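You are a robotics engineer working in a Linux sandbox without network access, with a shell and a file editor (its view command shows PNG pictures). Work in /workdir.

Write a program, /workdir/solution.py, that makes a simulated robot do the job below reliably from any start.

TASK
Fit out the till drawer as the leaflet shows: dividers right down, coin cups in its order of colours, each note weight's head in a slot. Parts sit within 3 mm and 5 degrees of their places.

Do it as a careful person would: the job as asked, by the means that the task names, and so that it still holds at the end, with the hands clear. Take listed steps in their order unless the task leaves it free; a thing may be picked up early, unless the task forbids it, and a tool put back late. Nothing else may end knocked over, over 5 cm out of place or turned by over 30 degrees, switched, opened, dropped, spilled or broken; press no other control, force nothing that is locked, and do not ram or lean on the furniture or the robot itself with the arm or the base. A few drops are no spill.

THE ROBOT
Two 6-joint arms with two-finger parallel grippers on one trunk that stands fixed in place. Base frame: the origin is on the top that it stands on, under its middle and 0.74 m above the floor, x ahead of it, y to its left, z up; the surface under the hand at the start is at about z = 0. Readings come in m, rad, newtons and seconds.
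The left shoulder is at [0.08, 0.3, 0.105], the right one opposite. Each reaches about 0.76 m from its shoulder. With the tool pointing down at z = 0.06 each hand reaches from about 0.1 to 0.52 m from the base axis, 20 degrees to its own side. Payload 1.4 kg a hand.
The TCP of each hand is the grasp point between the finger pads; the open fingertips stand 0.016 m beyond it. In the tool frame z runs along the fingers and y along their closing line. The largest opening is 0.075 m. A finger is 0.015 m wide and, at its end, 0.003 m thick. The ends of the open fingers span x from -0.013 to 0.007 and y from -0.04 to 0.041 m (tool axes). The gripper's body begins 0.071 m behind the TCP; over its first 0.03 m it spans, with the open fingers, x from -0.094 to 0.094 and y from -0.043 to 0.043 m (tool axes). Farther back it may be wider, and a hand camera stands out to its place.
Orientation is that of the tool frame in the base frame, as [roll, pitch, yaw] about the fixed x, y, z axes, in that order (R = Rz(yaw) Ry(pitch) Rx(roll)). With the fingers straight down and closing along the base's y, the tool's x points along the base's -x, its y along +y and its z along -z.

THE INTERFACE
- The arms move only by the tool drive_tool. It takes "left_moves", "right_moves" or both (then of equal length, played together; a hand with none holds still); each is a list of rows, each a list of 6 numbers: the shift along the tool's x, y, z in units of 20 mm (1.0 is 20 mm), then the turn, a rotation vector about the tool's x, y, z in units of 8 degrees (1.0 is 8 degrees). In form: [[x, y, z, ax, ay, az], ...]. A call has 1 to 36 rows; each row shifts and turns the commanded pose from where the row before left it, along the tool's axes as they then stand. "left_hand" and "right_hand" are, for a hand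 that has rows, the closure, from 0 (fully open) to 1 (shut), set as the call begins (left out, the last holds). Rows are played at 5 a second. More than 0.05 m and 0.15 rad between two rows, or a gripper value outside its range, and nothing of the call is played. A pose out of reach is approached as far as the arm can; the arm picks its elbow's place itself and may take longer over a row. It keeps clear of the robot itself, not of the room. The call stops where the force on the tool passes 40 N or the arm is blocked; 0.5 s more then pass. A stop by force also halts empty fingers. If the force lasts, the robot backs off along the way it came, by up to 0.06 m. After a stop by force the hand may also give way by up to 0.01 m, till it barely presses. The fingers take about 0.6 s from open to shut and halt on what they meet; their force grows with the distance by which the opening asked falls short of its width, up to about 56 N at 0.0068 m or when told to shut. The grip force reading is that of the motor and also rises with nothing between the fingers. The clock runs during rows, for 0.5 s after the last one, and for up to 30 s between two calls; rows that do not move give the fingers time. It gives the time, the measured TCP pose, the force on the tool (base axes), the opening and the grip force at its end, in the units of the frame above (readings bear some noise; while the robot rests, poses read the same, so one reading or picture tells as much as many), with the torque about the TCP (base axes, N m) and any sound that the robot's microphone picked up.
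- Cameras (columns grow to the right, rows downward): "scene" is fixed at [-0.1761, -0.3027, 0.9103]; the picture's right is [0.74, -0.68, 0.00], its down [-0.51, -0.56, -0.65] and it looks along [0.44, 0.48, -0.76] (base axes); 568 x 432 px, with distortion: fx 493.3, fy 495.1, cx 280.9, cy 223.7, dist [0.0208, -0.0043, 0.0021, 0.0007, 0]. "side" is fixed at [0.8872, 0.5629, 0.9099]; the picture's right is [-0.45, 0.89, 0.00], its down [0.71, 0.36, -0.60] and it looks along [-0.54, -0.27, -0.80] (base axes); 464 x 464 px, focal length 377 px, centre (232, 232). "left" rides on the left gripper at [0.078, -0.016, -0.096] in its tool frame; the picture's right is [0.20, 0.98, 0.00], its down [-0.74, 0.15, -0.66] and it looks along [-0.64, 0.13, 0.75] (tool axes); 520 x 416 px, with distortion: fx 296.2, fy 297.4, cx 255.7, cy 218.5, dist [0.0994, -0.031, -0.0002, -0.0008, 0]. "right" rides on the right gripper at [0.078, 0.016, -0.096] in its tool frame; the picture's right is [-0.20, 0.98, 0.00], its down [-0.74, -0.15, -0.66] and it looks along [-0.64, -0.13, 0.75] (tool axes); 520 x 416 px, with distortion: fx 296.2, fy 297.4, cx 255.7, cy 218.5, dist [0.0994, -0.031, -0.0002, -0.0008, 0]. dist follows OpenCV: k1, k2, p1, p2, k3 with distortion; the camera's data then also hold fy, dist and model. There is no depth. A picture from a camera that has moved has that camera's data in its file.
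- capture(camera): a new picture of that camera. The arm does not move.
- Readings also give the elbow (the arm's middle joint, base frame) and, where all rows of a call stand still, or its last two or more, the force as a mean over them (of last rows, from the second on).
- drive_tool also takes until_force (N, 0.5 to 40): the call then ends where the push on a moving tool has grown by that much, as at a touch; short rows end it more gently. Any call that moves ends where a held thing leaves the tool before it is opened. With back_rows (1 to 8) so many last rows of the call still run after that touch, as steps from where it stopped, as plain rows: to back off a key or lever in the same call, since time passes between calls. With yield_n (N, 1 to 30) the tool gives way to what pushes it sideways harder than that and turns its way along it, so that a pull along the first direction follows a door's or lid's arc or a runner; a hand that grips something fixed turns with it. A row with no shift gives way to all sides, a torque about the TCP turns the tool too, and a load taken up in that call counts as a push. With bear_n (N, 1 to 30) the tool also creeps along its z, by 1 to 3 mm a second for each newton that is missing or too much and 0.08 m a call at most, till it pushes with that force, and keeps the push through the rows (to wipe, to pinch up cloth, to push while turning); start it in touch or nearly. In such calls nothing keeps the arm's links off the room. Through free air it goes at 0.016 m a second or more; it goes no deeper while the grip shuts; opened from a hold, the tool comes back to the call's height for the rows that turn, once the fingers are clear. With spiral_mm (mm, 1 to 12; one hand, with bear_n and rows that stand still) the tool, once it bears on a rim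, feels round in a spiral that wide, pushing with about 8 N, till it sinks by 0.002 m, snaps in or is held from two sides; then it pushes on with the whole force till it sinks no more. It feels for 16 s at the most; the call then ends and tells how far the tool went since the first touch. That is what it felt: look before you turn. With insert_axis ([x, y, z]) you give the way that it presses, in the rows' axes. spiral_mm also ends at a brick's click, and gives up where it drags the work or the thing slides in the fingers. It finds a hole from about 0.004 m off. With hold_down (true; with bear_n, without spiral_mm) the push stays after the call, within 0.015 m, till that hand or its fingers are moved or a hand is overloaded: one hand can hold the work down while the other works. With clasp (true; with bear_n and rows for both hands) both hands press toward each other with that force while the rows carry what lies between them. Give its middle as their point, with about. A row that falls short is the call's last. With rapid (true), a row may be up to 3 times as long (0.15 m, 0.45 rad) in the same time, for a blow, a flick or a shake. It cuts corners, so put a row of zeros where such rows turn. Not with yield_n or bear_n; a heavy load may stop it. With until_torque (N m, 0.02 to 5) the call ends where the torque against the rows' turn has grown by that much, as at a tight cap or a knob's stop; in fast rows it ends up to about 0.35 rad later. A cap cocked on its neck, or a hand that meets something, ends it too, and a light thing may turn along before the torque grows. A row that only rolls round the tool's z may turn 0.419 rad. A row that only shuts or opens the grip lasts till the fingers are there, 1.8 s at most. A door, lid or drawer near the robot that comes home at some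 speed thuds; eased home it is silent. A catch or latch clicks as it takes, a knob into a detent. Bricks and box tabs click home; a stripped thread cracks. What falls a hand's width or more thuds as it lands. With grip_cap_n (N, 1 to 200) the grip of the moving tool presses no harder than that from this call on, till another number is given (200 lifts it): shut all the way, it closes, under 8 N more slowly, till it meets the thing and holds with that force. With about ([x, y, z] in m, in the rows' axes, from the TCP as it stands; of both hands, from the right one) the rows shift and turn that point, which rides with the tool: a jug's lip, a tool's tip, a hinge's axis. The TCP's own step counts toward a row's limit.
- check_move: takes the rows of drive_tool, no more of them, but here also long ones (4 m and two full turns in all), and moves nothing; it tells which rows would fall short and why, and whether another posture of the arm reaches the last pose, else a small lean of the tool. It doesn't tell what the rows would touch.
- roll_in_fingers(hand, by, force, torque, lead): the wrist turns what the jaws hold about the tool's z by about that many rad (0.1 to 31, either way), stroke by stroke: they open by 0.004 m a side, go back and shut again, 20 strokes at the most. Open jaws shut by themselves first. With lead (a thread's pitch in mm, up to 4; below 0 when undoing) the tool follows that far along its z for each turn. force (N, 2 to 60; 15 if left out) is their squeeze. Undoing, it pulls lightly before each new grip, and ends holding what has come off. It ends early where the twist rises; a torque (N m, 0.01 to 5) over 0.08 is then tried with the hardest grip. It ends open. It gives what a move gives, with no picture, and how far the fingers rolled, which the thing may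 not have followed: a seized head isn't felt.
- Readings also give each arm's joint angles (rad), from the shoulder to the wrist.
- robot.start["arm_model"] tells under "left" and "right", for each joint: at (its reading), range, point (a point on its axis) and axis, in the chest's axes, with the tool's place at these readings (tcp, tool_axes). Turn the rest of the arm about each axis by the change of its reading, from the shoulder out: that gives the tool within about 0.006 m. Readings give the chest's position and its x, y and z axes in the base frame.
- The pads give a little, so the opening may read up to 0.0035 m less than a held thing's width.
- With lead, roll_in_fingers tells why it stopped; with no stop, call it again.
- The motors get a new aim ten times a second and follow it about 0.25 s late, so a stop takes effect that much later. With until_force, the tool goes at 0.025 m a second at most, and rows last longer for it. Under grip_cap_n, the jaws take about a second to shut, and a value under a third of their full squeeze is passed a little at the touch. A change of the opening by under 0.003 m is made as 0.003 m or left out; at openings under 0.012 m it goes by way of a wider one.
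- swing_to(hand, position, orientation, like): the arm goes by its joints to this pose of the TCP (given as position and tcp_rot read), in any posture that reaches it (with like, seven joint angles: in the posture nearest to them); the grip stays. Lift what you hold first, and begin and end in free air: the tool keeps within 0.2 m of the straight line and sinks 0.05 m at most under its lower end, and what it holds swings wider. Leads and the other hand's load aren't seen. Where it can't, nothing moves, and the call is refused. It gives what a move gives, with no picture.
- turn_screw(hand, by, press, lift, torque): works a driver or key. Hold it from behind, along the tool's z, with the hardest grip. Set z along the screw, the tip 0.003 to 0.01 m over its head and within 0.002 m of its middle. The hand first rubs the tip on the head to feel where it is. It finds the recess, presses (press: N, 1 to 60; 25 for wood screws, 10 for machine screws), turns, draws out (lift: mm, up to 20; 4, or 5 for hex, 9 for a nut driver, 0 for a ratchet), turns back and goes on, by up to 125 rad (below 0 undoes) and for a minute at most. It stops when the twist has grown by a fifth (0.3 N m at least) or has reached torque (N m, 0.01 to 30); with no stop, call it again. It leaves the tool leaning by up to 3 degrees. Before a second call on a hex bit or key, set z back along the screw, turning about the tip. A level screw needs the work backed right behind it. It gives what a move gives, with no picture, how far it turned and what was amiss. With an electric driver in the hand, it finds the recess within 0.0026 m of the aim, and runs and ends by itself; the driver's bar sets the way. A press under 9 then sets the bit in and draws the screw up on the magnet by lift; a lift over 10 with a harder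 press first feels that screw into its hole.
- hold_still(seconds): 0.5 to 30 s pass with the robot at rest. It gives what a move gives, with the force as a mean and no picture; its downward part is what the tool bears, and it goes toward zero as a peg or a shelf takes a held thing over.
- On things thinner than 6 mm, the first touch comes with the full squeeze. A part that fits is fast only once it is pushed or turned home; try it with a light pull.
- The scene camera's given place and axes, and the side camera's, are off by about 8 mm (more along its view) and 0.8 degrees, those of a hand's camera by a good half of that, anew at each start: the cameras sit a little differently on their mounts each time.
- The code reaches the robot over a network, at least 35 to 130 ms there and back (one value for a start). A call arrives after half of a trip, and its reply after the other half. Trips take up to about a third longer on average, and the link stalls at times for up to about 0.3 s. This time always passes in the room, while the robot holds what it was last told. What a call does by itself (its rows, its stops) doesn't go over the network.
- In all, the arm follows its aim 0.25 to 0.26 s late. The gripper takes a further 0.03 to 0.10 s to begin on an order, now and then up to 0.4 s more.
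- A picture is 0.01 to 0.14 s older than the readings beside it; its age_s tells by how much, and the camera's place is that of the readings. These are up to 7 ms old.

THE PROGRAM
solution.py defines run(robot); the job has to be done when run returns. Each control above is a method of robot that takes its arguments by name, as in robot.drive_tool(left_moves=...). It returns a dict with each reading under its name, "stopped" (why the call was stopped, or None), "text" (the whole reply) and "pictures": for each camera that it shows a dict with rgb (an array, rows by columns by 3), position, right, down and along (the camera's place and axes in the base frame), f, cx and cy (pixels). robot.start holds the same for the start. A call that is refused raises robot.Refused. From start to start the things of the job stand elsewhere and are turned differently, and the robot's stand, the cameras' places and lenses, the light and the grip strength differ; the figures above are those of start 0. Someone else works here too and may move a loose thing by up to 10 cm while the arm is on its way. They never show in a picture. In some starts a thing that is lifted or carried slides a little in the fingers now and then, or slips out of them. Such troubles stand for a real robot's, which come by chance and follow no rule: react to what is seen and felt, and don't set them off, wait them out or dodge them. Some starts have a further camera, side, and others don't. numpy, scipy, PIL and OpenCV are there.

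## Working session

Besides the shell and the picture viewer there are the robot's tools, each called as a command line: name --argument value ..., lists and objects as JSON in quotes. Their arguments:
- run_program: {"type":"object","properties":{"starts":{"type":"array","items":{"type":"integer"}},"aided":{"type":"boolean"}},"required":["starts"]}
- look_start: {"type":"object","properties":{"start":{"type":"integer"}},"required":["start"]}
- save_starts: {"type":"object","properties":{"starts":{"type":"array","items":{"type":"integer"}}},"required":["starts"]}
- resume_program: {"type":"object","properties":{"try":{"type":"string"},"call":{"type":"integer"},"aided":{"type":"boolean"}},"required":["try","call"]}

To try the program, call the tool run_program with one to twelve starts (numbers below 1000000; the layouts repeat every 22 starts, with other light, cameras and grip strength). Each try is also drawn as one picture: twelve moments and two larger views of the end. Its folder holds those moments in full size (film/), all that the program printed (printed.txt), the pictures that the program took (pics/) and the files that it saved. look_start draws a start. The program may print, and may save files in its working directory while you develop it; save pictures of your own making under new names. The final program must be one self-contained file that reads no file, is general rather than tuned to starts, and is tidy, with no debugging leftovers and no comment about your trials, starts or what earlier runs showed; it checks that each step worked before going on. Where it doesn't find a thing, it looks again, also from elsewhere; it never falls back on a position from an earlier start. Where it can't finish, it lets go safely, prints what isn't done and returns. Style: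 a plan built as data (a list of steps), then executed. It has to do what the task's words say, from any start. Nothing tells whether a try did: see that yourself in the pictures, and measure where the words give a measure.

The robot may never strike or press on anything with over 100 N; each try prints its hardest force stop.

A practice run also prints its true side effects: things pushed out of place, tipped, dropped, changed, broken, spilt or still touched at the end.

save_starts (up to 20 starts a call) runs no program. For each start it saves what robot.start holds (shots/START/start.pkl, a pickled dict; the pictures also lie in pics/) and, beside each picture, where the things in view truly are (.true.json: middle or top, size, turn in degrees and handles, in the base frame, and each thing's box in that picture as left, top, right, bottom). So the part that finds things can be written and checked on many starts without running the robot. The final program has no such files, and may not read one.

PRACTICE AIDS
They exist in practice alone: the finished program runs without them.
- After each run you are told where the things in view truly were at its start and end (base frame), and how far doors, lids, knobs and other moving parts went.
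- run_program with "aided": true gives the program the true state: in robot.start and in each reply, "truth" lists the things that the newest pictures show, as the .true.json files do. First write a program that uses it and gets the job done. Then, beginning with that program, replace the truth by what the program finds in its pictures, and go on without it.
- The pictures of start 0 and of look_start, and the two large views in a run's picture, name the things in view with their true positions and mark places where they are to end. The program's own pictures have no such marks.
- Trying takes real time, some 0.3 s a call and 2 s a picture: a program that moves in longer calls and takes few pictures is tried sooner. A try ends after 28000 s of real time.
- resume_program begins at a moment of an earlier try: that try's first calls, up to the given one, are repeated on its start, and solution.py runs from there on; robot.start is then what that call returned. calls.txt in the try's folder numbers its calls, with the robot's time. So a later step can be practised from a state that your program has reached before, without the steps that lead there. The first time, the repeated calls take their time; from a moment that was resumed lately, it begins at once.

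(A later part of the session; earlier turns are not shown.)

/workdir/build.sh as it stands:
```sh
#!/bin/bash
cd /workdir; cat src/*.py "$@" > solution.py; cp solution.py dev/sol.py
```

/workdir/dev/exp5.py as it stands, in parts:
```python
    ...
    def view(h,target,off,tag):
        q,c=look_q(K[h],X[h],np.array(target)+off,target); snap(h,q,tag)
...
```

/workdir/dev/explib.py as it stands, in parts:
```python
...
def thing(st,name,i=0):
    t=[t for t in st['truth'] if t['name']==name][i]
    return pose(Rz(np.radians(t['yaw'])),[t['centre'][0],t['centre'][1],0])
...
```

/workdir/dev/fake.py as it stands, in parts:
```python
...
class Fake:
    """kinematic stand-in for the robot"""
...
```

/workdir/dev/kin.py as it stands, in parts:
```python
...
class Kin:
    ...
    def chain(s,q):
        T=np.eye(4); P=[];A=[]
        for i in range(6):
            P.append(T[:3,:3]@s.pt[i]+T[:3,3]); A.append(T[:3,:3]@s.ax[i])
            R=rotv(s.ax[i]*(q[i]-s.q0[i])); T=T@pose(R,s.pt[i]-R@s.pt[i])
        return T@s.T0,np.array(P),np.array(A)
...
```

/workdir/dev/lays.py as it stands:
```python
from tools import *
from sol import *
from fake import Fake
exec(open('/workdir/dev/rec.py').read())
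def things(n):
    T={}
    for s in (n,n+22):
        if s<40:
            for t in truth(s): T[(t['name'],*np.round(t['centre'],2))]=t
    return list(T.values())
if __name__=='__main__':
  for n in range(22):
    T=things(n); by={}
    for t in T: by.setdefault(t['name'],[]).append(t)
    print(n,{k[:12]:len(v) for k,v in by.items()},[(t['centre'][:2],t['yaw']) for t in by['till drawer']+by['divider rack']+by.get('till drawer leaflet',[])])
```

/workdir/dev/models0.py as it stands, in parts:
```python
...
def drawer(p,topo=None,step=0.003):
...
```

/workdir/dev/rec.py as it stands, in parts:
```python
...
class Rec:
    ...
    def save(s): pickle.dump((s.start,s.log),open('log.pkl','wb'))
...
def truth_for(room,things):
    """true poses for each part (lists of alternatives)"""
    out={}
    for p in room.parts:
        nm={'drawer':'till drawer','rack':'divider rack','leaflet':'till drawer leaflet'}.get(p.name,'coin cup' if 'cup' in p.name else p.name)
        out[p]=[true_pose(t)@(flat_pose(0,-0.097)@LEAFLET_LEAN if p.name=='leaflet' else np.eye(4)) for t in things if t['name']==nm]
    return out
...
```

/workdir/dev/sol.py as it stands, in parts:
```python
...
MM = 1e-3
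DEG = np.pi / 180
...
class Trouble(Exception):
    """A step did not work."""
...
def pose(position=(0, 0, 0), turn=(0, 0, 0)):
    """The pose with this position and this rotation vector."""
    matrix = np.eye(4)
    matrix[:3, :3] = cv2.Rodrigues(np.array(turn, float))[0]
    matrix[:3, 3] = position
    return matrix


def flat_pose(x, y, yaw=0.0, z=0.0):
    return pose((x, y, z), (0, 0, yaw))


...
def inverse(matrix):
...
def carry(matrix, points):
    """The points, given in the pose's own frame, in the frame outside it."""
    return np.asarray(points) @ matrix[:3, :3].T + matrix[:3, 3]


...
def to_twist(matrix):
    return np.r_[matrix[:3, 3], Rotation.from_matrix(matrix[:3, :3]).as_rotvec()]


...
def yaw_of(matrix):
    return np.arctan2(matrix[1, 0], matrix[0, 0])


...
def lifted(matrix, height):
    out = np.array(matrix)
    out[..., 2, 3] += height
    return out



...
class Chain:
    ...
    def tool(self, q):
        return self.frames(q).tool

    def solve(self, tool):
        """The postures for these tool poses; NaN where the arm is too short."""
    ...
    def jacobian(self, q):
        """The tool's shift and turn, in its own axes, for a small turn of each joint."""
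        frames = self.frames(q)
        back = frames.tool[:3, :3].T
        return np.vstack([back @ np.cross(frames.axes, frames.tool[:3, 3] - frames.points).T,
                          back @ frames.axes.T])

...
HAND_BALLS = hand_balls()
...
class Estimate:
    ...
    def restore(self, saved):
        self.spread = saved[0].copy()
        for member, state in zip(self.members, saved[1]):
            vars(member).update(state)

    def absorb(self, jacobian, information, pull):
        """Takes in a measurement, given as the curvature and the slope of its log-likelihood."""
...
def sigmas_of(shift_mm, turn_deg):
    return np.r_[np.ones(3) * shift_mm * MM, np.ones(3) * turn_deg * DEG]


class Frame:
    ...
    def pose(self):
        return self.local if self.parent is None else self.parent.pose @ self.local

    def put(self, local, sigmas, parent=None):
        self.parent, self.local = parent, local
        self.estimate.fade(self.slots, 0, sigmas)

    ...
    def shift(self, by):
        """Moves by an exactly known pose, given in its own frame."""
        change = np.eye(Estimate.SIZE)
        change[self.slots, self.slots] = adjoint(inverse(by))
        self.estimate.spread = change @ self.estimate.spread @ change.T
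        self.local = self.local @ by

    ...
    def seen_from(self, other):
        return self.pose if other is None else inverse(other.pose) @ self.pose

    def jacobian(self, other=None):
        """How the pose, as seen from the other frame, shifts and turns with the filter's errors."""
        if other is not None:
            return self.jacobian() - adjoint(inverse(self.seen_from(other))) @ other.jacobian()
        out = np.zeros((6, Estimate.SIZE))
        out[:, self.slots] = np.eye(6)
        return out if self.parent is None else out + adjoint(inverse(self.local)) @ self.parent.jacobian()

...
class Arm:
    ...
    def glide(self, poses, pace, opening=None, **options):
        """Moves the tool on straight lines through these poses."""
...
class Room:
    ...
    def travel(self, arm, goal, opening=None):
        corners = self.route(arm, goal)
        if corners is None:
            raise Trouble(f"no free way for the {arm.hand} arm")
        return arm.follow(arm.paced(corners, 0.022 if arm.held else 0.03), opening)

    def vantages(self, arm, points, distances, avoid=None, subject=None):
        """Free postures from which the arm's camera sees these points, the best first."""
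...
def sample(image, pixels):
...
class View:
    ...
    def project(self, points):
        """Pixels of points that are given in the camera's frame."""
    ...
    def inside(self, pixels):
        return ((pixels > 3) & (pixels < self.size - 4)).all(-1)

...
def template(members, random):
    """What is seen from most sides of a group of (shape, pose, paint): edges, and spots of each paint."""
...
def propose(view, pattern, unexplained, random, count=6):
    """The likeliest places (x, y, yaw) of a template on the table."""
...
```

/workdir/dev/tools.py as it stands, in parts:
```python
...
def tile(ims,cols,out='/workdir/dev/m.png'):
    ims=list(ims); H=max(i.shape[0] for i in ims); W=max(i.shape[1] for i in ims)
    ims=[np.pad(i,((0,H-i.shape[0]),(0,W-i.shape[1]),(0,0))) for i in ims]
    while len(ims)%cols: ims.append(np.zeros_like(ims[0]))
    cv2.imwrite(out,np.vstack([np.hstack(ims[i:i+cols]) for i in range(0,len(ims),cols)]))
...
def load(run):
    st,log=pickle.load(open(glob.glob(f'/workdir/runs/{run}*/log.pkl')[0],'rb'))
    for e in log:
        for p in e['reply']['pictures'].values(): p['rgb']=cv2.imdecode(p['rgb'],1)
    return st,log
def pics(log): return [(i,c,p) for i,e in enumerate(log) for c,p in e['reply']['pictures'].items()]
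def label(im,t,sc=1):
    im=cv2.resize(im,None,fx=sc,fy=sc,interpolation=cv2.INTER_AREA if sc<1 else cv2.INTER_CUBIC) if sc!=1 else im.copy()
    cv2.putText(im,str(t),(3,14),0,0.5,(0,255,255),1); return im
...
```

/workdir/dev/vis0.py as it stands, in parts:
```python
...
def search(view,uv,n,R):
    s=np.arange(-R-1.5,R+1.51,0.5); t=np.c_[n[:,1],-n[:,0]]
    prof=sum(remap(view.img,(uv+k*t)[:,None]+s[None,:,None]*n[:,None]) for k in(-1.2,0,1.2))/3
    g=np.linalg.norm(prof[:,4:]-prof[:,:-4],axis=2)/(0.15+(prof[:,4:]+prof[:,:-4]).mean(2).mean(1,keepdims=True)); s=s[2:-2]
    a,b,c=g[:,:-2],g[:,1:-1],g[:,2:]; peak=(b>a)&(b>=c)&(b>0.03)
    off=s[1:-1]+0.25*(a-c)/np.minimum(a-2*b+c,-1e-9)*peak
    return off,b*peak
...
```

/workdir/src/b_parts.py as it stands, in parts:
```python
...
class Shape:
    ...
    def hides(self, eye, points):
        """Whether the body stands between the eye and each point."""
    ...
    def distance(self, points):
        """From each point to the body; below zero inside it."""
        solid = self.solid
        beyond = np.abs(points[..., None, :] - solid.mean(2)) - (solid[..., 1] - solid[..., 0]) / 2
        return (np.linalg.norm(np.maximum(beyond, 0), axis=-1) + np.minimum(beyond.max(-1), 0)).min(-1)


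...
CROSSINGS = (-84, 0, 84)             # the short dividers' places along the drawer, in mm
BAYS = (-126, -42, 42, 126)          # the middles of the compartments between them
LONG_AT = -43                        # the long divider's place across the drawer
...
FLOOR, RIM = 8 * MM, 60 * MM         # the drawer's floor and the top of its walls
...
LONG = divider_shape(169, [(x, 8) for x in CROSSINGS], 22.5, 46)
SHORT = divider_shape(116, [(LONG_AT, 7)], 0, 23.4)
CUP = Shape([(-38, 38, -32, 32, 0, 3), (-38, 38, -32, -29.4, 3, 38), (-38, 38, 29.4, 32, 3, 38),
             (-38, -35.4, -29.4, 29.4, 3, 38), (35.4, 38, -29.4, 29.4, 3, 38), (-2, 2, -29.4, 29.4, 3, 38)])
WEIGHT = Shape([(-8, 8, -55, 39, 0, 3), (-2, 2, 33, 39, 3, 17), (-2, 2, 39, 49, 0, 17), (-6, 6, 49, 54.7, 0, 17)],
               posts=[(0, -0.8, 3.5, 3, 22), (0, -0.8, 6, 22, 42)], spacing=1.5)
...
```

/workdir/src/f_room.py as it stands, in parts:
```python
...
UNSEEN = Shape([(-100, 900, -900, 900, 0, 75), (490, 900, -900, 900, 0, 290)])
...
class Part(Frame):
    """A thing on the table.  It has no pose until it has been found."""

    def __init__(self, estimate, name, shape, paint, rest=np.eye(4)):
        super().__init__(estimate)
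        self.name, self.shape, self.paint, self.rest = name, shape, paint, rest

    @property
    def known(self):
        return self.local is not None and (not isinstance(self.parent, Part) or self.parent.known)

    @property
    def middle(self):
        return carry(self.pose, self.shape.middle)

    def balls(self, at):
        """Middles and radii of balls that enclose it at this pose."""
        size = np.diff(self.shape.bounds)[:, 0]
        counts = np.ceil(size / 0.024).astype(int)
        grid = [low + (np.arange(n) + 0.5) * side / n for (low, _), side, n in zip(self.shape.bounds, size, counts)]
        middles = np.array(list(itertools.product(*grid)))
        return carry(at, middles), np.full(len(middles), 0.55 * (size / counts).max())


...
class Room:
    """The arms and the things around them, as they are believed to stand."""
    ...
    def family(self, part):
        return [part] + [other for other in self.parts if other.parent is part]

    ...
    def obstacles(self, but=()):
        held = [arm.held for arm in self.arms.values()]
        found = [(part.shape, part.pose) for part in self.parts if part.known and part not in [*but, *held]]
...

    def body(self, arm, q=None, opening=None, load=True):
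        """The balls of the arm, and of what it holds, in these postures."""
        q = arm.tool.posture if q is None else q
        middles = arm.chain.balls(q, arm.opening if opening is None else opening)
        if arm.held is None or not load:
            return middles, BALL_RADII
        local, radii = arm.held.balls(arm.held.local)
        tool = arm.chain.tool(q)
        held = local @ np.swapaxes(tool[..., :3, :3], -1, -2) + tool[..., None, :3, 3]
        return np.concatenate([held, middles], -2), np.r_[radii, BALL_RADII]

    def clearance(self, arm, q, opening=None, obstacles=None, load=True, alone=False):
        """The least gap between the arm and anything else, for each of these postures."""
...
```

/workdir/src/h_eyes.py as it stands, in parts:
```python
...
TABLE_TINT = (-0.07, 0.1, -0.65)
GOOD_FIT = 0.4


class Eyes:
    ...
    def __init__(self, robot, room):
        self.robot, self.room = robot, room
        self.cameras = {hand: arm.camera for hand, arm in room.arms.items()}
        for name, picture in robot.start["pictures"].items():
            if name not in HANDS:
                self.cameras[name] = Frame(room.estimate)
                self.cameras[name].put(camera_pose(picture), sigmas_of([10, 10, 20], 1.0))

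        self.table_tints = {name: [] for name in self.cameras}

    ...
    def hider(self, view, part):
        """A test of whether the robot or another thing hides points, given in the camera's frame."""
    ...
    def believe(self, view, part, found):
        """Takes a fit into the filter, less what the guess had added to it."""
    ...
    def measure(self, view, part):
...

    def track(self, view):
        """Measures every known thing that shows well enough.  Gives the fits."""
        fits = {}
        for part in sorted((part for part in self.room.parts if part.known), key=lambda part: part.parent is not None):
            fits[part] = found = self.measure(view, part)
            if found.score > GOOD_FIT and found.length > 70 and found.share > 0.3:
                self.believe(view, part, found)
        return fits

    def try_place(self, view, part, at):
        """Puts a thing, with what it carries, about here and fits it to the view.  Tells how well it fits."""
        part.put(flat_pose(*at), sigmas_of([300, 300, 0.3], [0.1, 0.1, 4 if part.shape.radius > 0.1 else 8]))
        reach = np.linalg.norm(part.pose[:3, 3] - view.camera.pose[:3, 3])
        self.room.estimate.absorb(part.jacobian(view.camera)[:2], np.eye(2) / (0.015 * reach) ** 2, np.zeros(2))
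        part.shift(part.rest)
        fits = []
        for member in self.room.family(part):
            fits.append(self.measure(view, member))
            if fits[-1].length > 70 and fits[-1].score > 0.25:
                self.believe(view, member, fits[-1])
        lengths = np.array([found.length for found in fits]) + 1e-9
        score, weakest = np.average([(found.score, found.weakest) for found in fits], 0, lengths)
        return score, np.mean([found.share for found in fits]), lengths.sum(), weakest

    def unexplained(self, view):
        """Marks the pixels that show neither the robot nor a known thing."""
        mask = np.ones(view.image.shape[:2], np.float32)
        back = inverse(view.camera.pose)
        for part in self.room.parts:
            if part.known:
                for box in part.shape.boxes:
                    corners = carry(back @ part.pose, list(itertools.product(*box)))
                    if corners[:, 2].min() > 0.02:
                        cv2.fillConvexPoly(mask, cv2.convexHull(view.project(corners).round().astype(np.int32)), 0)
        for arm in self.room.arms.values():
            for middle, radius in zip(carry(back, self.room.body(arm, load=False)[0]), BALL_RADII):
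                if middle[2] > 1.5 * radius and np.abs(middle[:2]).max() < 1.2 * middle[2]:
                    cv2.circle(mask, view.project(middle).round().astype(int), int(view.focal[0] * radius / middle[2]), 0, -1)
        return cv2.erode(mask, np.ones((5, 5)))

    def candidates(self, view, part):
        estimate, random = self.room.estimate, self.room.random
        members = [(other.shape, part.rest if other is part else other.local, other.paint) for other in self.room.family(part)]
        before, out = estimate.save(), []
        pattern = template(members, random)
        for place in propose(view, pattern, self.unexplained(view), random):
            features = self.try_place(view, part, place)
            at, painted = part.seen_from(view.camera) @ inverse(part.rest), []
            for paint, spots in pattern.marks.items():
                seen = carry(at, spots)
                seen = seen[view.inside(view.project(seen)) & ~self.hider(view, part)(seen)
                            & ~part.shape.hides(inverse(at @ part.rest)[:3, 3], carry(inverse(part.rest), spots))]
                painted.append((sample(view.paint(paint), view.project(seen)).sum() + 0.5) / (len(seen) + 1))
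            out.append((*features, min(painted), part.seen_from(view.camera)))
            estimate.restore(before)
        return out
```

```bash
cd /workdir && python - <<'E'
p='src/h_eyes.py'; s=open(p).read()
i=s.index('    def track(self, view):'); j=s.index('    def unexplained(')
s=s[:i]+'''    def track(self, view):
        """Measures every known thing that shows well enough.  Gives the fits."""
        fits = {}
        for part in sorted((part for part in self.room.parts if part.known), key=lambda part: part.parent is not None):
            fits[part] = found = self.measure(view, part)
            if is_good(found):
                self.believe(view, part, found)
        return fits

    def try_place(self, view, part, at, pattern):
        """Puts a thing, with what it carries, about here and fits it to the view.  Tells how well it fits."""
        part.put(flat_pose(*at), sigmas_of([300, 300, 0.3], [0.1, 0.1, 4 if part.shape.radius > 0.1 else 8]))
        reach = np.linalg.norm(part.pose[:3, 3] - view.camera.pose[:3, 3])
        self.room.estimate.absorb(part.jacobian(view.camera)[:2], np.eye(2) / (0.015 * reach) ** 2, np.zeros(2))
        part.shift(part.rest)
        fits = []
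        for member in self.room.family(part):
            fits.append(self.measure(view, member))
            if fits[-1].length > 70 and fits[-1].score > 0.25:
                self.believe(view, member, fits[-1])
        lengths = [found.length for found in fits]
        if sum(lengths) < 100 or np.mean([found.share for found in fits]) < 0.6:
            return 0
        score, weakest = np.average([(found.score, found.weakest) for found in fits], 0, lengths)
        at, hidden, painted = part.seen_from(view.camera), self.hider(view, part), []
        for paint, spots in pattern.marks.items():
            spots = carry(inverse(part.rest), spots)
            seen = carry(at, spots[~part.shape.hides(inverse(at)[:3, 3], spots)])
            pixels = view.project(seen[view.inside(view.project(seen)) & ~hidden(seen)])
            painted.append((sample(view.paint(paint), pixels).sum() + 0.5) / (len(pixels) + 1))
        return np.cbrt(score * weakest * min(painted))

'''+s[j:]
i=s.index('    def candidates(')
s=s[:i]+'''    def search(self, view, part, enough):
        """Seeks a thing anew and takes its best place if that fits well enough.  Gives the fit and the pose."""
        estimate, random = self.room.estimate, self.room.random
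        pattern = template([(member.shape, part.rest if member is part else member.local, member.paint)
                            for member in self.room.family(part)], random)
        kept = estimate.save()
        part.forget()
        blank, best = estimate.save(), Find(0, None)
        for place in propose(view, pattern, self.unexplained(view), random):
            quality = self.try_place(view, part, place, pattern)
            if quality > best.quality and self.room.has_space_for(part):
                best = Find(quality, part.pose)
                kept = estimate.save() if quality >= enough else kept
            estimate.restore(blank)
        estimate.restore(kept)
        return best
'''
s=s.replace('''GOOD_FIT = 0.4
''','''Find = namedtuple("Find", "quality pose")


def is_good(found):
    return found.score > 0.4 and found.length > 70 and found.share > 0.3
''')
s=s.replace("sigmas_of([10, 10, 20], 1.0))\n\n","sigmas_of([10, 10, 20], 1.0))\n")
open(p,'w').write(s)

p='src/f_room.py'; s=open(p).read()
s=s.replace('''    @property
    def middle(self):''','''    def forget(self):
        self.parent = self.local = None

    @property
    def middle(self):''')
s=s.replace('''    def body(self, arm''','''    def has_space_for(self, part):
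        """Whether the thing stands clear of all the others."""
        middles = part.balls(part.pose)[0]
        return all(shape.distance(carry(inverse(at), middles)).min() > -2 * MM
                   for shape, at in self.obstacles(self.family(part)) if shape is not UNSEEN)

    def body(self, arm''')
open(p,'w').write(s)
E
cat > src/i_grips.py <<'E'


# ---------------------------------------------------------------- choosing grips, and places to change them

PAD = 6 * MM                         # the middle of the finger pads lies this far beyond the TCP
RISE = 72 * MM                       # a lift that takes any thing over the drawer's rim
Grip = namedtuple("Grip", "pose width opening cost")
Leg = namedtuple("Leg", "cost arm part grip place")


def grips_on(shape, spots, yaws, leans, width, opening, arm_length):
    """The grips from above at these spots, in mm, that leave the open fingers clear of the thing."""
    fingers = HAND_BALLS[:, :3] + np.outer(HAND_BALLS[:, 4], [0, opening * MM / 2, 0])
    grips = []
    for spot, yaw, lean in itertools.product(spots, yaws, leans):
        grip = pose(np.multiply(spot, MM), (0, 0, yaw * DEG)) @ pose(turn=(0, np.pi + lean * DEG, 0)) @ pose((0, 0, -PAD))
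        if (shape.distance(carry(grip, fingers)) - HAND_BALLS[:, 3]).min() > 2 * MM:
            cost = (np.hypot(*spot[:2]) / arm_length) ** 2 + (lean / 30) ** 2
            grips.append(Grip(grip, width * MM, opening * MM, cost))
    return grips


LEANS = range(-48, 49, 8)
GRIPS = {
    LONG: grips_on(LONG, [(x, 0, 33) for x in (-110, -60, -42, -22, 22, 42, 60, 110)], (0, 180), LEANS, 6, 24, 60),
    SHORT: grips_on(SHORT, [(x, 0, 33) for x in (-90, -75, -15, 0, 15, 30, 50, 75)], (0, 180), LEANS, 6, 24, 60),
    CUP: grips_on(CUP, [(0, y, 28) for y in (-12, -6, 0, 6, 12)], (90, 270), LEANS, 4, 24, 20),
    WEIGHT: grips_on(WEIGHT, [(0, -0.8, 32)], range(0, 360, 15), LEANS, 12, 34, 20),
}


class Planner:
    """Finds the next move that brings a thing to its place: straight there, or by way of the table."""

    CHANGE = 3.0                     # what putting a thing down on the way costs

    def __init__(self, room):
        self.room = room

    def strains(self, arm, places, grips):
        """For each place and grip, a cost that grows as the arm nears its limits on the way up from there."""
        tools = np.asarray(places)[:, None] @ np.array([grip.pose for grip in grips])
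        margin = np.min([arm.margin(arm.chain.solve(lifted(tools, height))) for height in (0, RISE)], 0)
        return np.where(margin > 0.05, 0.15 / np.maximum(margin, 0.05), np.inf)

    def is_clear(self, arm, part, place, grip):
        """Whether the open hand can come down on the thing at this place."""
        postures = arm.chain.solve(np.array([lifted(place @ grip.pose, height) for height in (0, 0.02, 0.045, RISE)]))
        return self.room.clearance(arm, postures, grip.opening, self.room.obstacles([part]), False, True).min() > 3 * MM

    def options(self, arm, part, places):
        """The cheapest leg to one of these places for each grip that can be used there."""
        grips = GRIPS[part.shape]
        costs = self.strains(arm, places, grips) + [grip.cost for grip in grips]
        return [Leg(costs[i, k], arm, part, grips[k], places[i]) for i, k in zip(*np.nonzero(costs < np.inf))
                if self.is_clear(arm, part, places[i], grips[k])]

    def free_spots(self, part):
        """Poses on the table between the arms that leave room round the thing."""
        spots = np.array([flat_pose(x, y, yaw) for x in np.arange(0.14, 0.47, 0.03) for y in np.arange(-0.3, 0.31, 0.03)
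                          for yaw in np.arange(0, 360, 20) * DEG])
        local, radii = part.balls(np.eye(4))
        middles = local @ np.swapaxes(spots[:, :3, :3], 1, 2) + spots[:, None, :3, 3]
        gaps = np.min([shape.distance(carry(inverse(at), middles)) for shape, at in self.room.obstacles([part])]
                      + [np.linalg.norm(middles[..., :2] - arm.chain.base[:2], axis=-1) - 0.11
                         for arm in self.room.arms.values()], 0)
        gaps = np.minimum(gaps - radii, middles[..., 0] - 0.07).min(1)
        return spots[gaps > 0.015], 0.02 / gaps[gaps > 0.015]

    def cheapest(self, spots, legs):
        """For each spot: the least cost of using one of these legs' grips there, and that leg."""
        costs = np.hstack([self.strains(leg.arm, spots, [leg.grip]) + leg.cost for leg in legs])
        return costs.min(1), [legs[i] for i in costs.argmin(1)]

    def next_leg(self, part, goals):
        """The first leg of the best way to one of the goals, and whether it ends there."""
        arms = self.room.arms.values()
        picks = [leg for arm in arms for leg in self.options(arm, part, [part.pose])]
        puts = [leg for arm in arms for leg in self.options(arm, part, goals)]
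        if not picks or not puts:
            raise Trouble(f"no hand can {'place' if picks else 'take'} the {part.name}")
        ways = [(put._replace(cost=pick.cost + put.cost - put.grip.cost), True) for pick in picks for put in puts
                if pick.arm is put.arm and pick.grip is put.grip]
        if not ways or min(leg.cost for leg, _ in ways) > 2 * self.CHANGE:
            spots, crowding = self.free_spots(part)
            (first_costs, firsts), (second_costs, seconds) = self.cheapest(spots, picks), self.cheapest(spots, puts)
            costs = first_costs + second_costs + crowding + self.CHANGE
            for i in np.argsort(costs)[:100]:
                if costs[i] < np.inf and all(self.is_clear(leg.arm, part, spots[i], leg.grip) for leg in (firsts[i], seconds[i])):
                    ways.append((firsts[i]._replace(cost=costs[i], place=spots[i]), False))
                    break
        if not ways:
            raise Trouble(f"no way to bring the {part.name} to its place")
        return min(ways, key=lambda way: way[0].cost)
E
cat >> src/b_parts.py <<'E'

# The places in the drawer.
LONG_SEAT = flat_pose(0, LONG_AT * MM, 0, FLOOR)
SHORT_SEATS = [flat_pose(x * MM, 0, np.pi / 2, FLOOR) for x in CROSSINGS]
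CUP_SEATS = [flat_pose(x * MM, -79 * MM, 0, FLOOR) for x in BAYS]
WEIGHT_SEATS = [flat_pose(x * MM, 70.9 * MM, 0, FLOOR) for x in BAYS]
E
cat > dev/plant.py <<'E'
from lays import *
def truth_room(n):
    R=Fake(n); room=Room(R); TT=truth_for(room,things(n)); room.surveyed=True
    for p in (room.drawer,room.rack,room.leaflet):
        if TT[p]: p.put(TT[p][0],sigmas_of(1,1))
    for ps in (list(room.cups.values()),room.weights):
        for p,T in zip(ps,TT[ps[0]]): p.put(T,sigmas_of(1,1))
    return R,room
def desc(leg):
    g=leg.grip.pose; spot=carry(g,[0,0,PAD])*1e3
    return f"{leg.arm.hand[0]}{leg.cost:.1f}[{spot[0] if leg.part.shape is not CUP else spot[1]:.0f},{np.arcsin(g[2,0])/DEG:.0f}]"
if __name__=='__main__':
  print({k:len(v) for k,v in zip('LSCW',GRIPS.values())})
  for n in range(22):
    R,room=truth_room(n); P=Planner(room); out=[]; t=time.time()
    F=flat_pose(0,0,np.pi)
    for part,seat in zip(room.dividers[:1]+room.dividers[:0:-1]+list(room.cups.values())+room.weights,[LONG_SEAT]+SHORT_SEATS+CUP_SEATS+WEIGHT_SEATS):
        goals=[room.drawer.pose@seat]+([room.drawer.pose@seat@F] if part.shape in (LONG,CUP) else [])
        o=''
        for k in range(3):
            try: leg,final=P.next_leg(part,goals)
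            except Trouble as e: o+='FAIL '+str(e); break
            o+=desc(leg)+('' if final else '>'); part.put(leg.place,sigmas_of(1,1))
            if final: break
        out.append(o); part.put(seat,sigmas_of(1,1),room.drawer)
    print(n,f'{time.time()-t:.0f}s',' | '.join([' '.join(out[:4]),' '.join(out[4:8]),' '.join(out[8:])]))
E
./build.sh dev/rec.py; cd dev; time python plant.py
```

```text
{'L': 154, 'S': 166, 'C': 58, 'W': 310}
0 4s l3.0[-22,-32] l1.0[0,-16] l1.1[0,-16] l1.5[-15,-24] | r5.5[0,-16]>l1.1[0,-16] l0.9[0,-8] l1.1[0,-16] l0.9[0,-16] | l3.2[0,-32] l1.5[0,-24] r6.3[0,-32]>l0.9[0,-16] r5.4[0,-16]>l1.0[0,-16]
1 5s l4.7[-42,-24] l1.2[-15,-16] l1.4[-15,-24] l1.7[-15,-24] | l2.2[0,-32] FAIL no hand can place the yellow cup r5.4[0,-8]>l1.4[-6,-0] l1.0[0,-16] | l1.5[0,-16] l1.6[0,-24] r7.8[0,-48]>l0.9[0,-16] r5.1[0,-16]>l0.9[0,-16]
2 3s l1.6[-22,-24] l1.4[-15,-16] l3.8[-75,-32] l6.2[0,-0]>r1.1[0,-16] | r1.1[0,-16] r0.9[0,-8] r2.1[-12,8] r0.9[0,-8] | r1.2[0,-16] r2.1[0,-32] r1.3[0,-16] r8.4[0,-48]>r1.3[0,-16]
3 5s l1.4[-22,16] l0.9[0,-8] l1.0[0,-16] l1.1[0,-16] | r5.8[0,-8]>l1.1[6,-16] l2.8[-6,-0] r2.2[-6,-24] r1.1[0,-16] | l3.2[0,-32] r8.0[0,-48]>l1.2[0,-16] r5.4[0,-8]>l1.0[0,-16] r7.3[0,-40]>r1.5[0,-24]
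4 6s l1.3[-22,-16] l1.3[0,-8] l1.3[0,-8] l1.9[0,-8] | r5.8[0,-8]>l1.3[0,-16] l1.1[0,-16] l1.9[0,-24] l1.3[0,-16] | l1.3[0,-16] l6.7[0,-40]>l0.9[0,-16] r6.7[0,-40]>l1.0[0,-16] r6.4[0,-32]>l1.2[0,-8]
5 3s l1.1[22,-16] l0.9[0,-16] l0.9[0,-16] l1.1[0,-16] | FAIL no way to bring the red cup to its place FAIL no hand can take the yellow cup r1.1[0,-8] r0.9[0,-8] | r6.8[0,-24]>l1.5[0,-24] r4.5[0,-24] r1.3[0,-16] r2.2[0,-32]
6 3s l1.1[22,-16] l0.9[0,-16] l0.9[0,-16] l1.0[0,-16] | FAIL no way to bring the red cup to its place FAIL no hand can take the yellow cup r1.1[0,-8] r0.9[0,-8] | r6.7[0,-16]>l1.5[0,-24] r1.9[0,-24] r1.6[0,-24] r1.3[0,-16]
7 3s l1.1[22,-16] l0.9[0,-16] l0.9[0,-16] l1.0[0,-16] | FAIL no hand can place the red cup l2.2[0,-24] FAIL no hand can take the blue cup r1.1[0,-8] | l2.6[0,-32] r8.2[0,-48]>l1.2[0,-16] r1.6[0,-24] r1.1[0,-16]
8 3s l1.5[-22,-24] l1.4[0,-16] r3.7[-75,-32] r5.2[-75,-40] | r1.2[0,-16] r0.9[0,-8] r0.9[0,-8] r1.0[0,-8] | r6.4[0,-24]>l1.3[0,-16] r1.4[0,-16] r1.2[0,-16] r1.9[0,-32]
9 6s l1.4[-22,-16] l0.9[0,-16] l0.9[0,-16] l1.0[0,-16] | FAIL no way to bring the red cup to its place l2.1[0,-16] r2.5[0,-32] r1.2[0,-16] | r5.6[0,-16]>l1.1[0,-16] r5.3[0,-16]>l1.0[0,-16] r5.3[0,-8]>l1.1[0,-16] r1.7[0,-24]
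10 3s l1.5[-22,-16] l1.1[0,-8] l1.2[0,-8] l1.5[0,-16] | r4.9[6,-40] l1.2[0,-8] l4.4[-6,-32] l1.7[0,-8] | l1.8[0,-24] l1.0[0,-16] l1.8[0,-32] r6.9[0,-40]>l1.1[0,-16]
11 2s l1.1[22,-16] l1.1[15,-8] l1.3[15,-8] l1.8[15,-24] | r1.7[0,-16] r2.9[-12,8] r1.0[0,-8] r1.0[0,-8] | r1.9[0,-32] r1.3[0,-16] r1.5[0,-24] r1.4[0,-16]
12 3s l2.0[-22,-16] l0.9[0,-16] l1.0[0,-16] l1.1[0,-16] | l1.9[0,-32] l0.9[0,-8] r5.1[0,-16]>l0.8[0,-8] l0.9[0,-16] | l1.6[0,-24] l3.0[0,-32] l2.9[0,-32] r7.2[0,-40]>l1.2[0,-16]
13 4s l1.3[22,-16] l0.9[0,-16] l0.9[0,-16] l1.0[0,-16] | r5.8[0,-8]>l0.9[0,-8] l3.4[-6,-8] FAIL no hand can take the blue cup l1.2[0,-16] | l4.5[0,-32] l2.3[0,-32] r5.9[0,-24]>l0.9[0,-16] r2.4[0,-32]
14 4s l1.3[22,-16] l0.9[0,-8] l1.0[0,-16] l1.0[0,-16] | FAIL no hand can place the red cup r5.8[0,-0]>l1.0[0,-16] r1.8[0,-24] r1.0[0,-16] | r5.5[0,-16]>l1.0[0,-16] r5.5[0,-16]>l1.0[0,-16] r2.0[0,-32] r1.3[0,-24]
15 4s l1.6[-22,-24] l1.4[0,-24] r4.1[-75,-32] l6.1[0,-0]>r1.1[0,-16] | r1.1[0,-8] r1.1[0,-8] r0.9[0,-8] r0.9[0,-8] | r1.2[0,-16] r1.4[0,-16] r7.5[0,-40]>r1.3[0,-16] r6.9[0,-32]>r1.2[0,-16]
16 4s l1.2[-22,-16] l1.3[0,-8] l1.2[0,-8] l1.5[0,-16] | l2.5[6,-24] l1.1[6,-8] l1.2[0,-16] l1.6[0,-16] | l3.0[0,-32] l2.1[0,-32] r6.0[0,-32]>l0.9[0,-16] r5.4[0,-16]>l1.0[0,-16]
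17 3s l2.7[-22,-24] l1.1[0,-16] l1.2[-15,-16] l1.4[-15,-24] | r6.6[0,-16]>l1.3[0,-16] l1.3[6,-0] l1.3[0,-8] l1.0[0,-16] | l1.7[0,-24] l1.9[0,-32] l1.6[0,-24] r6.6[0,-40]>l0.9[0,-16]
18 4s l1.3[22,-16] l0.9[0,-8] l1.0[0,-16] l1.1[0,-16] | r6.9[0,-8]>l2.0[6,-0] r4.8[-6,-40] r1.3[0,-16] r1.0[0,-16] | r6.5[0,-32]>l0.9[0,-16] r6.0[0,-24]>l0.9[0,-16] r3.0[0,-32] r1.6[0,-24]
19 4s l1.2[-22,-16] l0.9[0,-16] l0.9[0,-16] l1.0[0,-16] | FAIL no way to bring the red cup to its place l2.7[0,-32] r1.5[0,-8] r1.0[0,-8] | r5.7[0,-16]>l1.0[0,-16] r3.1[0,-32] r6.1[0,-16]>l1.1[0,-16] r1.4[0,-16]
20 8s l2.0[-22,16] l6.4[0,-16]>l1.4[0,-0] l6.5[0,-16]>l1.4[0,-0] l3.8[-75,-8] | r5.5[0,-16]>l1.0[0,-16] l0.9[0,-16] l2.0[0,-32] l1.1[0,-16] | l7.0[0,-40]>l1.1[0,-8] l6.3[0,-32]>l1.0[0,-16] r6.7[0,-40]>l1.0[0,-16] r5.3[0,-24]>l0.9[0,-16]
21 2s l2.2[-22,-24] l1.0[0,-16] l1.2[-15,-16] l1.5[-15,-24] | FAIL no hand can place the red cup l1.3[-6,-0] l2.1[0,-32] l1.0[0,-16] | l2.0[0,-24] l2.3[0,-32] l2.7[0,-32] r7.7[0,-48]>l0.9[0,-16]
real	1m27.575s
user	1m26.701s
sys	0m0.919s
```

```bash
cd /workdir/dev && cat > t.py <<'E'
from plant import *
R,room=truth_room(7); P=Planner(room); a=room.arms['right']; print(a.chain.limits.T)
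for roll in (0,90):
  print('roll',roll)
  for z in (0.03,0.06,0.09,0.105,0.12,0.15):
    o=[]
    for r in (0.1,0.125,0.15,0.2,0.25,0.3,0.35,0.4,0.45,0.5):
        T=pose((0.06+r,-0.3,z))@pose(turn=(0,0,roll*DEG))@pose(turn=(0,np.pi,0)); q=a.chain.solve(T)
        o.append(f'{a.margin(q):5.2f}/{room.clearance(a,q,0.024,[],False,True)*1e3:3.0f}')
    print(z,' '.join(o))
for n,part,pl in ((7,'blue',None),(7,'red',0),(5,'yellow',None),(1,'yellow',1),(21,'red',0),(13,'blue',None)):
    R,room=truth_room(n); P=Planner(room); c=room.cups[part]; place=c.pose if pl is None else room.drawer.pose@CUP_SEATS[pl]
    print(n,part,place[:3,3],yaw_of(place)/DEG)
    for a in room.arms.values():
        G=GRIPS[CUP]; T=place@np.array([g.pose for g in G]); m=np.array([a.margin(a.chain.solve(lifted(T,h))) for h in (0,RISE)])
        for k in np.argsort(-m.min(0))[:3]:
            q=a.chain.solve(np.array([lifted(T[k],h) for h in (0,RISE)])); print('  ',a.hand,desc(Leg(0,a,c,G[k],0)),m[:,k],q[1],room.clearance(a,q,0.024,room.obstacles([c]),False,True)*1e3)
E
python t.py
```

```text
[[-2.583 -1.536  0.035 -1.536  0.035 -2.059]
 [ 3.019  2.059  3.054  1.536  3.107  2.059]]
roll 0
0.03  0.49/-55  0.54/-43  0.58/-23  0.61/ 14  0.59/ 14  0.54/ 14  0.46/ 14  0.34/ 14  0.09/ 14 -1.00/nan
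0.06  0.35/-46  0.40/-30  0.44/-12  0.48/ 26  0.47/ 40  0.43/ 40  0.35/ 40  0.22/ 40 -0.07/ 40 -1.00/nan
0.09  0.23/-25  0.28/-15  0.31/ -1  0.35/ 34  0.35/ 40  0.32/ 40  0.24/ 40  0.10/ 40 -1.00/nan -1.00/nan
0.105  0.17/-24  0.22/-10  0.25/  4  0.29/ 33  0.29/ 40  0.26/ 40  0.18/ 40  0.03/ 40 -1.00/nan -1.00/nan
0.12  0.11/-19  0.16/ -7  0.19/  6  0.23/ 35  0.24/ 40  0.20/ 40  0.12/ 40 -0.04/ 40 -1.00/nan -1.00/nan
0.15 -0.00/ -3  0.04/  6  0.08/ 17  0.11/ 39  0.12/ 40  0.08/ 40 -0.01/ 40 -0.24/ 29 -1.00/nan -1.00/nan
roll 90
0.03  0.39/-19  0.46/  5  0.52/ 14  0.59/ 14  0.61/ 14  0.59/ 14  0.53/ 14  0.45/ 14  0.31/ 14  0.01/ 14
0.06  0.26/-14  0.32/  9  0.38/ 33  0.45/ 40  0.48/ 40  0.47/ 40  0.42/ 40  0.34/ 40  0.20/ 40 -1.00/nan
0.09  0.14/ -5  0.20/ 19  0.25/ 40  0.33/ 40  0.36/ 40  0.35/ 40  0.31/ 40  0.22/ 40  0.07/ 40 -1.00/nan
0.105  0.08/  1  0.14/ 24  0.19/ 40  0.26/ 40  0.30/ 40  0.29/ 40  0.25/ 40  0.16/ 40 -0.00/ 40 -1.00/nan
0.12  0.03/  8  0.09/ 30  0.13/ 40  0.20/ 40  0.24/ 40  0.23/ 40  0.19/ 40  0.10/ 40 -0.09/ 40 -1.00/nan
0.15 -0.08/ 20 -0.02/ 40  0.02/ 40  0.09/ 40  0.12/ 40  0.11/ 40  0.07/ 40 -0.03/ 40 -1.00/nan -1.00/nan
7 blue [ 0.224 -0.273  0.   ] -81.0
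   left l0.0[-12,-24] [-1. -1.] [1.362   nan   nan   nan 1.989 1.514] [nan nan]
   left l0.0[-12,-16] [-1. -1.] [1.321   nan   nan   nan 1.849 1.474] [nan nan]
   left l0.0[-12,-8] [-1. -1.] [1.279   nan   nan   nan 1.709 1.435] [nan nan]
   right r0.0[12,-24] [0.486 0.538] [ 0.163 -0.618  2.339  1.002  1.573  0.006] [-37.285  -9.024]
   right r0.0[6,-24] [0.474 0.521] [ 0.163 -0.644  2.349  1.018  1.573  0.006] [-42.765 -12.48 ]
   right r0.0[0,-24] [0.462 0.504] [ 0.164 -0.67   2.358  1.035  1.573  0.006] [-48.102 -15.611]
7 red [0.208 0.262 0.008] -90.0
   left l0.0[12,-24] [0.495 0.459] [ 0.285 -0.664  2.321  1.081  1.685  0.261] [-29.261   2.841]
   left l0.0[6,-24] [0.485 0.441] [ 0.298 -0.688  2.329  1.098  1.69   0.273] [-32.173   0.962]
   left l0.0[0,-24] [0.475 0.423] [ 0.312 -0.713  2.337  1.117  1.696  0.286] [-34.603  -0.563]
   right r0.0[-12,-24] [-1. -1.] [1.384   nan   nan   nan 1.982 1.367] [nan nan]
   right r0.0[-12,-16] [-1. -1.] [1.342   nan   nan   nan 1.843 1.333] [nan nan]
   right r0.0[-12,-8] [-1. -1.] [1.3     nan   nan   nan 1.705 1.298] [nan nan]
5 yellow [ 0.179 -0.231  0.   ] 137.0
   left l0.0[0,-48] [0.301 0.164] [ 1.185  0.822  0.869  1.013  0.831 -0.964] [-34.045  22.666]
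   left l0.0[6,-48] [0.293 0.154] [ 1.196  0.834  0.848  1.013  0.836 -0.951] [-29.382  22.67 ]
   left l0.0[12,-48] [0.284 0.143] [ 1.207  0.847  0.825  1.014  0.841 -0.938] [-24.719  22.931]
   right r0.0[-12,-24] [0.439 0.438] [ 0.483 -0.733  2.375  1.101  1.436 -0.31 ] [-63.645 -24.175]
   right r0.0[-6,-24] [0.431 0.418] [ 0.466 -0.757  2.382  1.121  1.429 -0.326] [-66.548 -27.105]
   right r0.0[0,-24] [0.423 0.397] [ 0.447 -0.781  2.388  1.142  1.422 -0.344] [-68.194 -29.619]
1 yellow [0.223 0.348 0.008] -88.0
   left l0.0[12,-24] [0.527 0.504] [-0.316 -0.593  2.296  1.035  1.458 -0.257] [-37.914  -2.74 ]
   left l0.0[6,-24] [0.515 0.488] [-0.327 -0.618  2.305  1.051  1.453 -0.268] [-43.278  -5.832]
   left l0.0[0,-24] [0.504 0.472] [-0.339 -0.642  2.314  1.067  1.449 -0.279] [-48.479  -8.603]
   right r0.0[-12,-24] [-1. -1.] [1.386   nan   nan   nan 1.979 1.331] [nan nan]
   right r0.0[-12,-16] [-1. -1.] [1.35    nan   nan   nan 1.841 1.305] [nan nan]
   right r0.0[-12,-8] [-1. -1.] [1.314   nan   nan   nan 1.704 1.276] [nan nan]
21 red [0.216 0.363 0.008] -83.0
   left l0.0[12,-24] [0.525 0.5  ] [-0.415 -0.597  2.297  1.039  1.453 -0.269] [-38.622  -3.078]
   left l0.0[6,-24] [0.514 0.484] [-0.427 -0.621  2.306  1.055  1.448 -0.28 ] [-43.877  -6.077]
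   left l0.0[0,-24] [0.503 0.468] [-0.44  -0.645  2.315  1.071  1.443 -0.292] [-48.939  -8.848]
   right r0.0[-12,-24] [-1. -1.] [1.399   nan   nan   nan 1.971 1.25 ] [nan nan]
   right r0.0[-12,-16] [-1. -1.] [1.364   nan   nan   nan 1.835 1.229] [nan nan]
   right r0.0[-12,-8] [-1. -1.] [1.329   nan   nan   nan 1.701 1.204] [nan nan]
13 blue [ 0.166 -0.271  0.   ] -63.0
   left l0.0[-12,-24] [-1. -1.] [1.455   nan   nan   nan 1.962 1.957] [nan nan]
   left l0.0[-12,-16] [-1. -1.] [1.415   nan   nan   nan 1.836 1.899] [nan nan]
   left l0.0[-12,-8] [-1. -1.] [1.375   nan   nan   nan 1.705 1.849] [nan nan]
   right r0.0[12,-24] [0.399 0.351] [ 0.229 -0.862  2.407  1.188  1.473 -0.222] [-75.763 -41.788]
   right r0.0[12,-32] [0.338 0.384] [ 0.146 -1.016  2.467  1.157  1.4   -0.279] [-67.77  -50.669]
   right r0.0[6,-32] [0.337 0.356] [ 0.115 -1.04   2.467  1.185  1.385 -0.305] [-66.335 -52.209]
```

```bash
cd /workdir && cat > dev/exp7.py <<'E'

HIGH=np.array([0,-0.35,1.62,1.45,1.25,1.72])
def run(robot):
    R=Rec(robot); room=Room(R); room.surveyed=True
    a=room.arms['right']; o=room.arms['left']
    try:
        room.travel(o,HIGH+[-0.6,0,0,0,0,0],0)
        def at(r,z,lean,az=0.9): return pose((0.06,-0.3,0))@pose(turn=(0,0,az))@pose((r,0,z))@pose(turn=(0,np.pi+lean*DEG,0))
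        room.travel(a,a.chain.solve(at(0.24,0.11,0)),0.024)
        for lean in (0,8,16,-8):
          for z in (0.045,0.075,0.11):
            res=[]
            for r in (0.19,0.17,0.16,0.15,0.14,0.13,0.12,0.11):
                tw=to_twist(inverse(a.command)@at(r,z,lean))
                t=R.check_move(right_moves=[(tw/sigmas_of(20,8)).tolist()])['text']
                res.append((r,t[:150]))
            print(lean,z); last=None
            for r,t in res:
                if t[:25]!=last: print('   ',r,t)
                last=t[:25]
        V=room.vantages(o,np.array([[0.06,-0.3,0.05],[0.06,-0.3,0.2],[0.16,-0.17,0.1]]),(0.25,0.5))
        room.travel(o,V[0])
        for r in (0.24,0.19,0.17,0.15):
            a.glide([at(r,0.11,0,-0.1)],0.01); R.capture(camera='left'); R.capture(camera='scene'); print(r,a.tool.read,room.clearance(a,a.tool.read))
    finally: R.save()
E
./build.sh dev/rec.py dev/exp7.py
```

```text
(no output)
```

run_program --starts '[0]' --aided true

```text
start 0: the program ran to its end; ended at 40 s after 113 calls; force stops 0; side effects: none; picture: runs/012_start0/film.png
truly, at the start (base frame, m): till drawer middle [0.343, 0.311, 0.033], turned -95.0 degrees; long divider middle [0.321, 0.736, 0.029], turned 9.0 degrees; short divider middle [0.329, 0.687, 0.029], turned 9.0 degrees; short divider middle [0.336, 0.637, 0.029], turned 9.0 degrees; short divider middle [0.344, 0.588, 0.029], turned 9.0 degrees; coin cup middle [0.337, -0.126, 0.019], turned 120.0 degrees; coin cup middle [0.177, -0.001, 0.019], turned -17.0 degrees; coin cup middle [0.186, -0.118, 0.019], turned -144.0 degrees; coin cup middle [0.311, 0.048, 0.019], turned 8.0 degrees; note weight middle [0.556, 0.067, 0.021], turned -103.0 degrees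; note weight middle [0.462, 0.019, 0.021], turned -89.0 degrees; note weight middle [0.551, -0.062, 0.021], turned 110.0 degrees; note weight middle [0.498, -0.171, 0.021], turned -53.0 degrees; till drawer leaflet middle [0.685, 0.342, 0.133], turned -90.0 degrees; divider rack middle [0.332, 0.662, 0.009], turned -81.0 degrees
truly, at the end (base frame, m): till drawer middle [0.343, 0.311, 0.033], turned -95.0 degrees; long divider middle [0.321, 0.736, 0.029], turned 9.0 degrees; short divider middle [0.329, 0.687, 0.029], turned 9.0 degrees; short divider middle [0.336, 0.637, 0.029], turned 9.0 degrees; short divider middle [0.344, 0.588, 0.029], turned 9.0 degrees; coin cup middle [0.337, -0.126, 0.019], turned 120.0 degrees; coin cup middle [0.177, -0.001, 0.019], turned -17.0 degrees; coin cup middle [0.186, -0.118, 0.019], turned -144.0 degrees; coin cup middle [0.311, 0.048, 0.019], turned 8.0 degrees; note weight middle [0.556, 0.067, 0.021], turned -103.0 degrees; note weight middle [0.462, 0.019, 0.021], turned -89.0 degrees; note weight middle [0.551, -0.062, 0.021], turned 110.0 degrees; note weight middle [0.498, -0.171, 0.021], turned -53.0 degrees
0 0.045
    0.19 every row is in reach
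    0.15 right hand would fall short: row 1 (row 1: the arm would meet the robot's body; short by 0.005 m and 0.0 rad; no clear posture reaches the last pose f
0 0.075
    0.19 every row is in reach
    0.12 right hand would fall short: row 1 (row 1: the arm would meet the robot's body; short by 0.01 m and 0.0 rad; no clear posture reaches the last pose fr
0 0.11
    0.19 every row is in reach
8 0.045
    0.19 every row is in reach
    0.13 right hand would fall short: row 1 (row 1: the arm would meet the robot's body; short by 0.007 m and 0.017 rad; no clear posture reaches the last pose
8 0.075
    0.19 every row is in reach
8 0.11
    0.19 every row is in reach
16 0.045
    0.19 every row is in reach
    0.11 right hand would fall short: row 1 (row 1: the arm would meet the robot's body; short by 0.01 m and 0.017 rad; no clear posture reaches the last pose 
16 0.075
    0.19 every row is in reach
16 0.11
    0.19 every row is in reach
-8 0.045
    0.19 every row is in reach
    0.16 right hand would fall short: row 1 (row 1: the arm would meet the robot's body; short by 0.011 m and 0.0 rad; no clear posture reaches the last pose f
-8 0.075
    0.19 every row is in reach
    0.15 right hand would fall short: row 1 (row 1: the arm would meet the robot's body; short by 0.003 m and 0.0 rad; no clear posture reaches the last pose f
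-8 0.11
    0.19 every row is in reach
0.24 [-9.98059127e-02  4.50831121e-02  1.79321599e+00  1.25630346e+00
  1.58342594e+00  7.85934816e-04] 0.04
0.19 [-9.87488662e-02 -1.45695972e-01  1.97405594e+00  1.27323405e+00
  1.57242272e+00  8.43113608e-04] 0.03363019073441102
0.17 [-9.93057867e-02 -2.23873376e-01  2.03853071e+00  1.28793577e+00
  1.57240017e+00  2.86649166e-04] 0.021725176614436348
0.15 [-9.91171415e-02 -3.02347701e-01  2.09432451e+00  1.30961661e+00
  1.57240800e+00  4.75132353e-04] 0.010509473411292977
```

```bash
cd /workdir/dev && cat > t.py <<'E'
from tools import *
st,log=load('012_start0'); P=[p for i,c,p in pics(log) if c=='left']
tile([label(p['rgb'][:,:,::-1],k,1.3) for k,p in enumerate(P[1::2])],2)
E
python t.py
```

```text
(no output)
```

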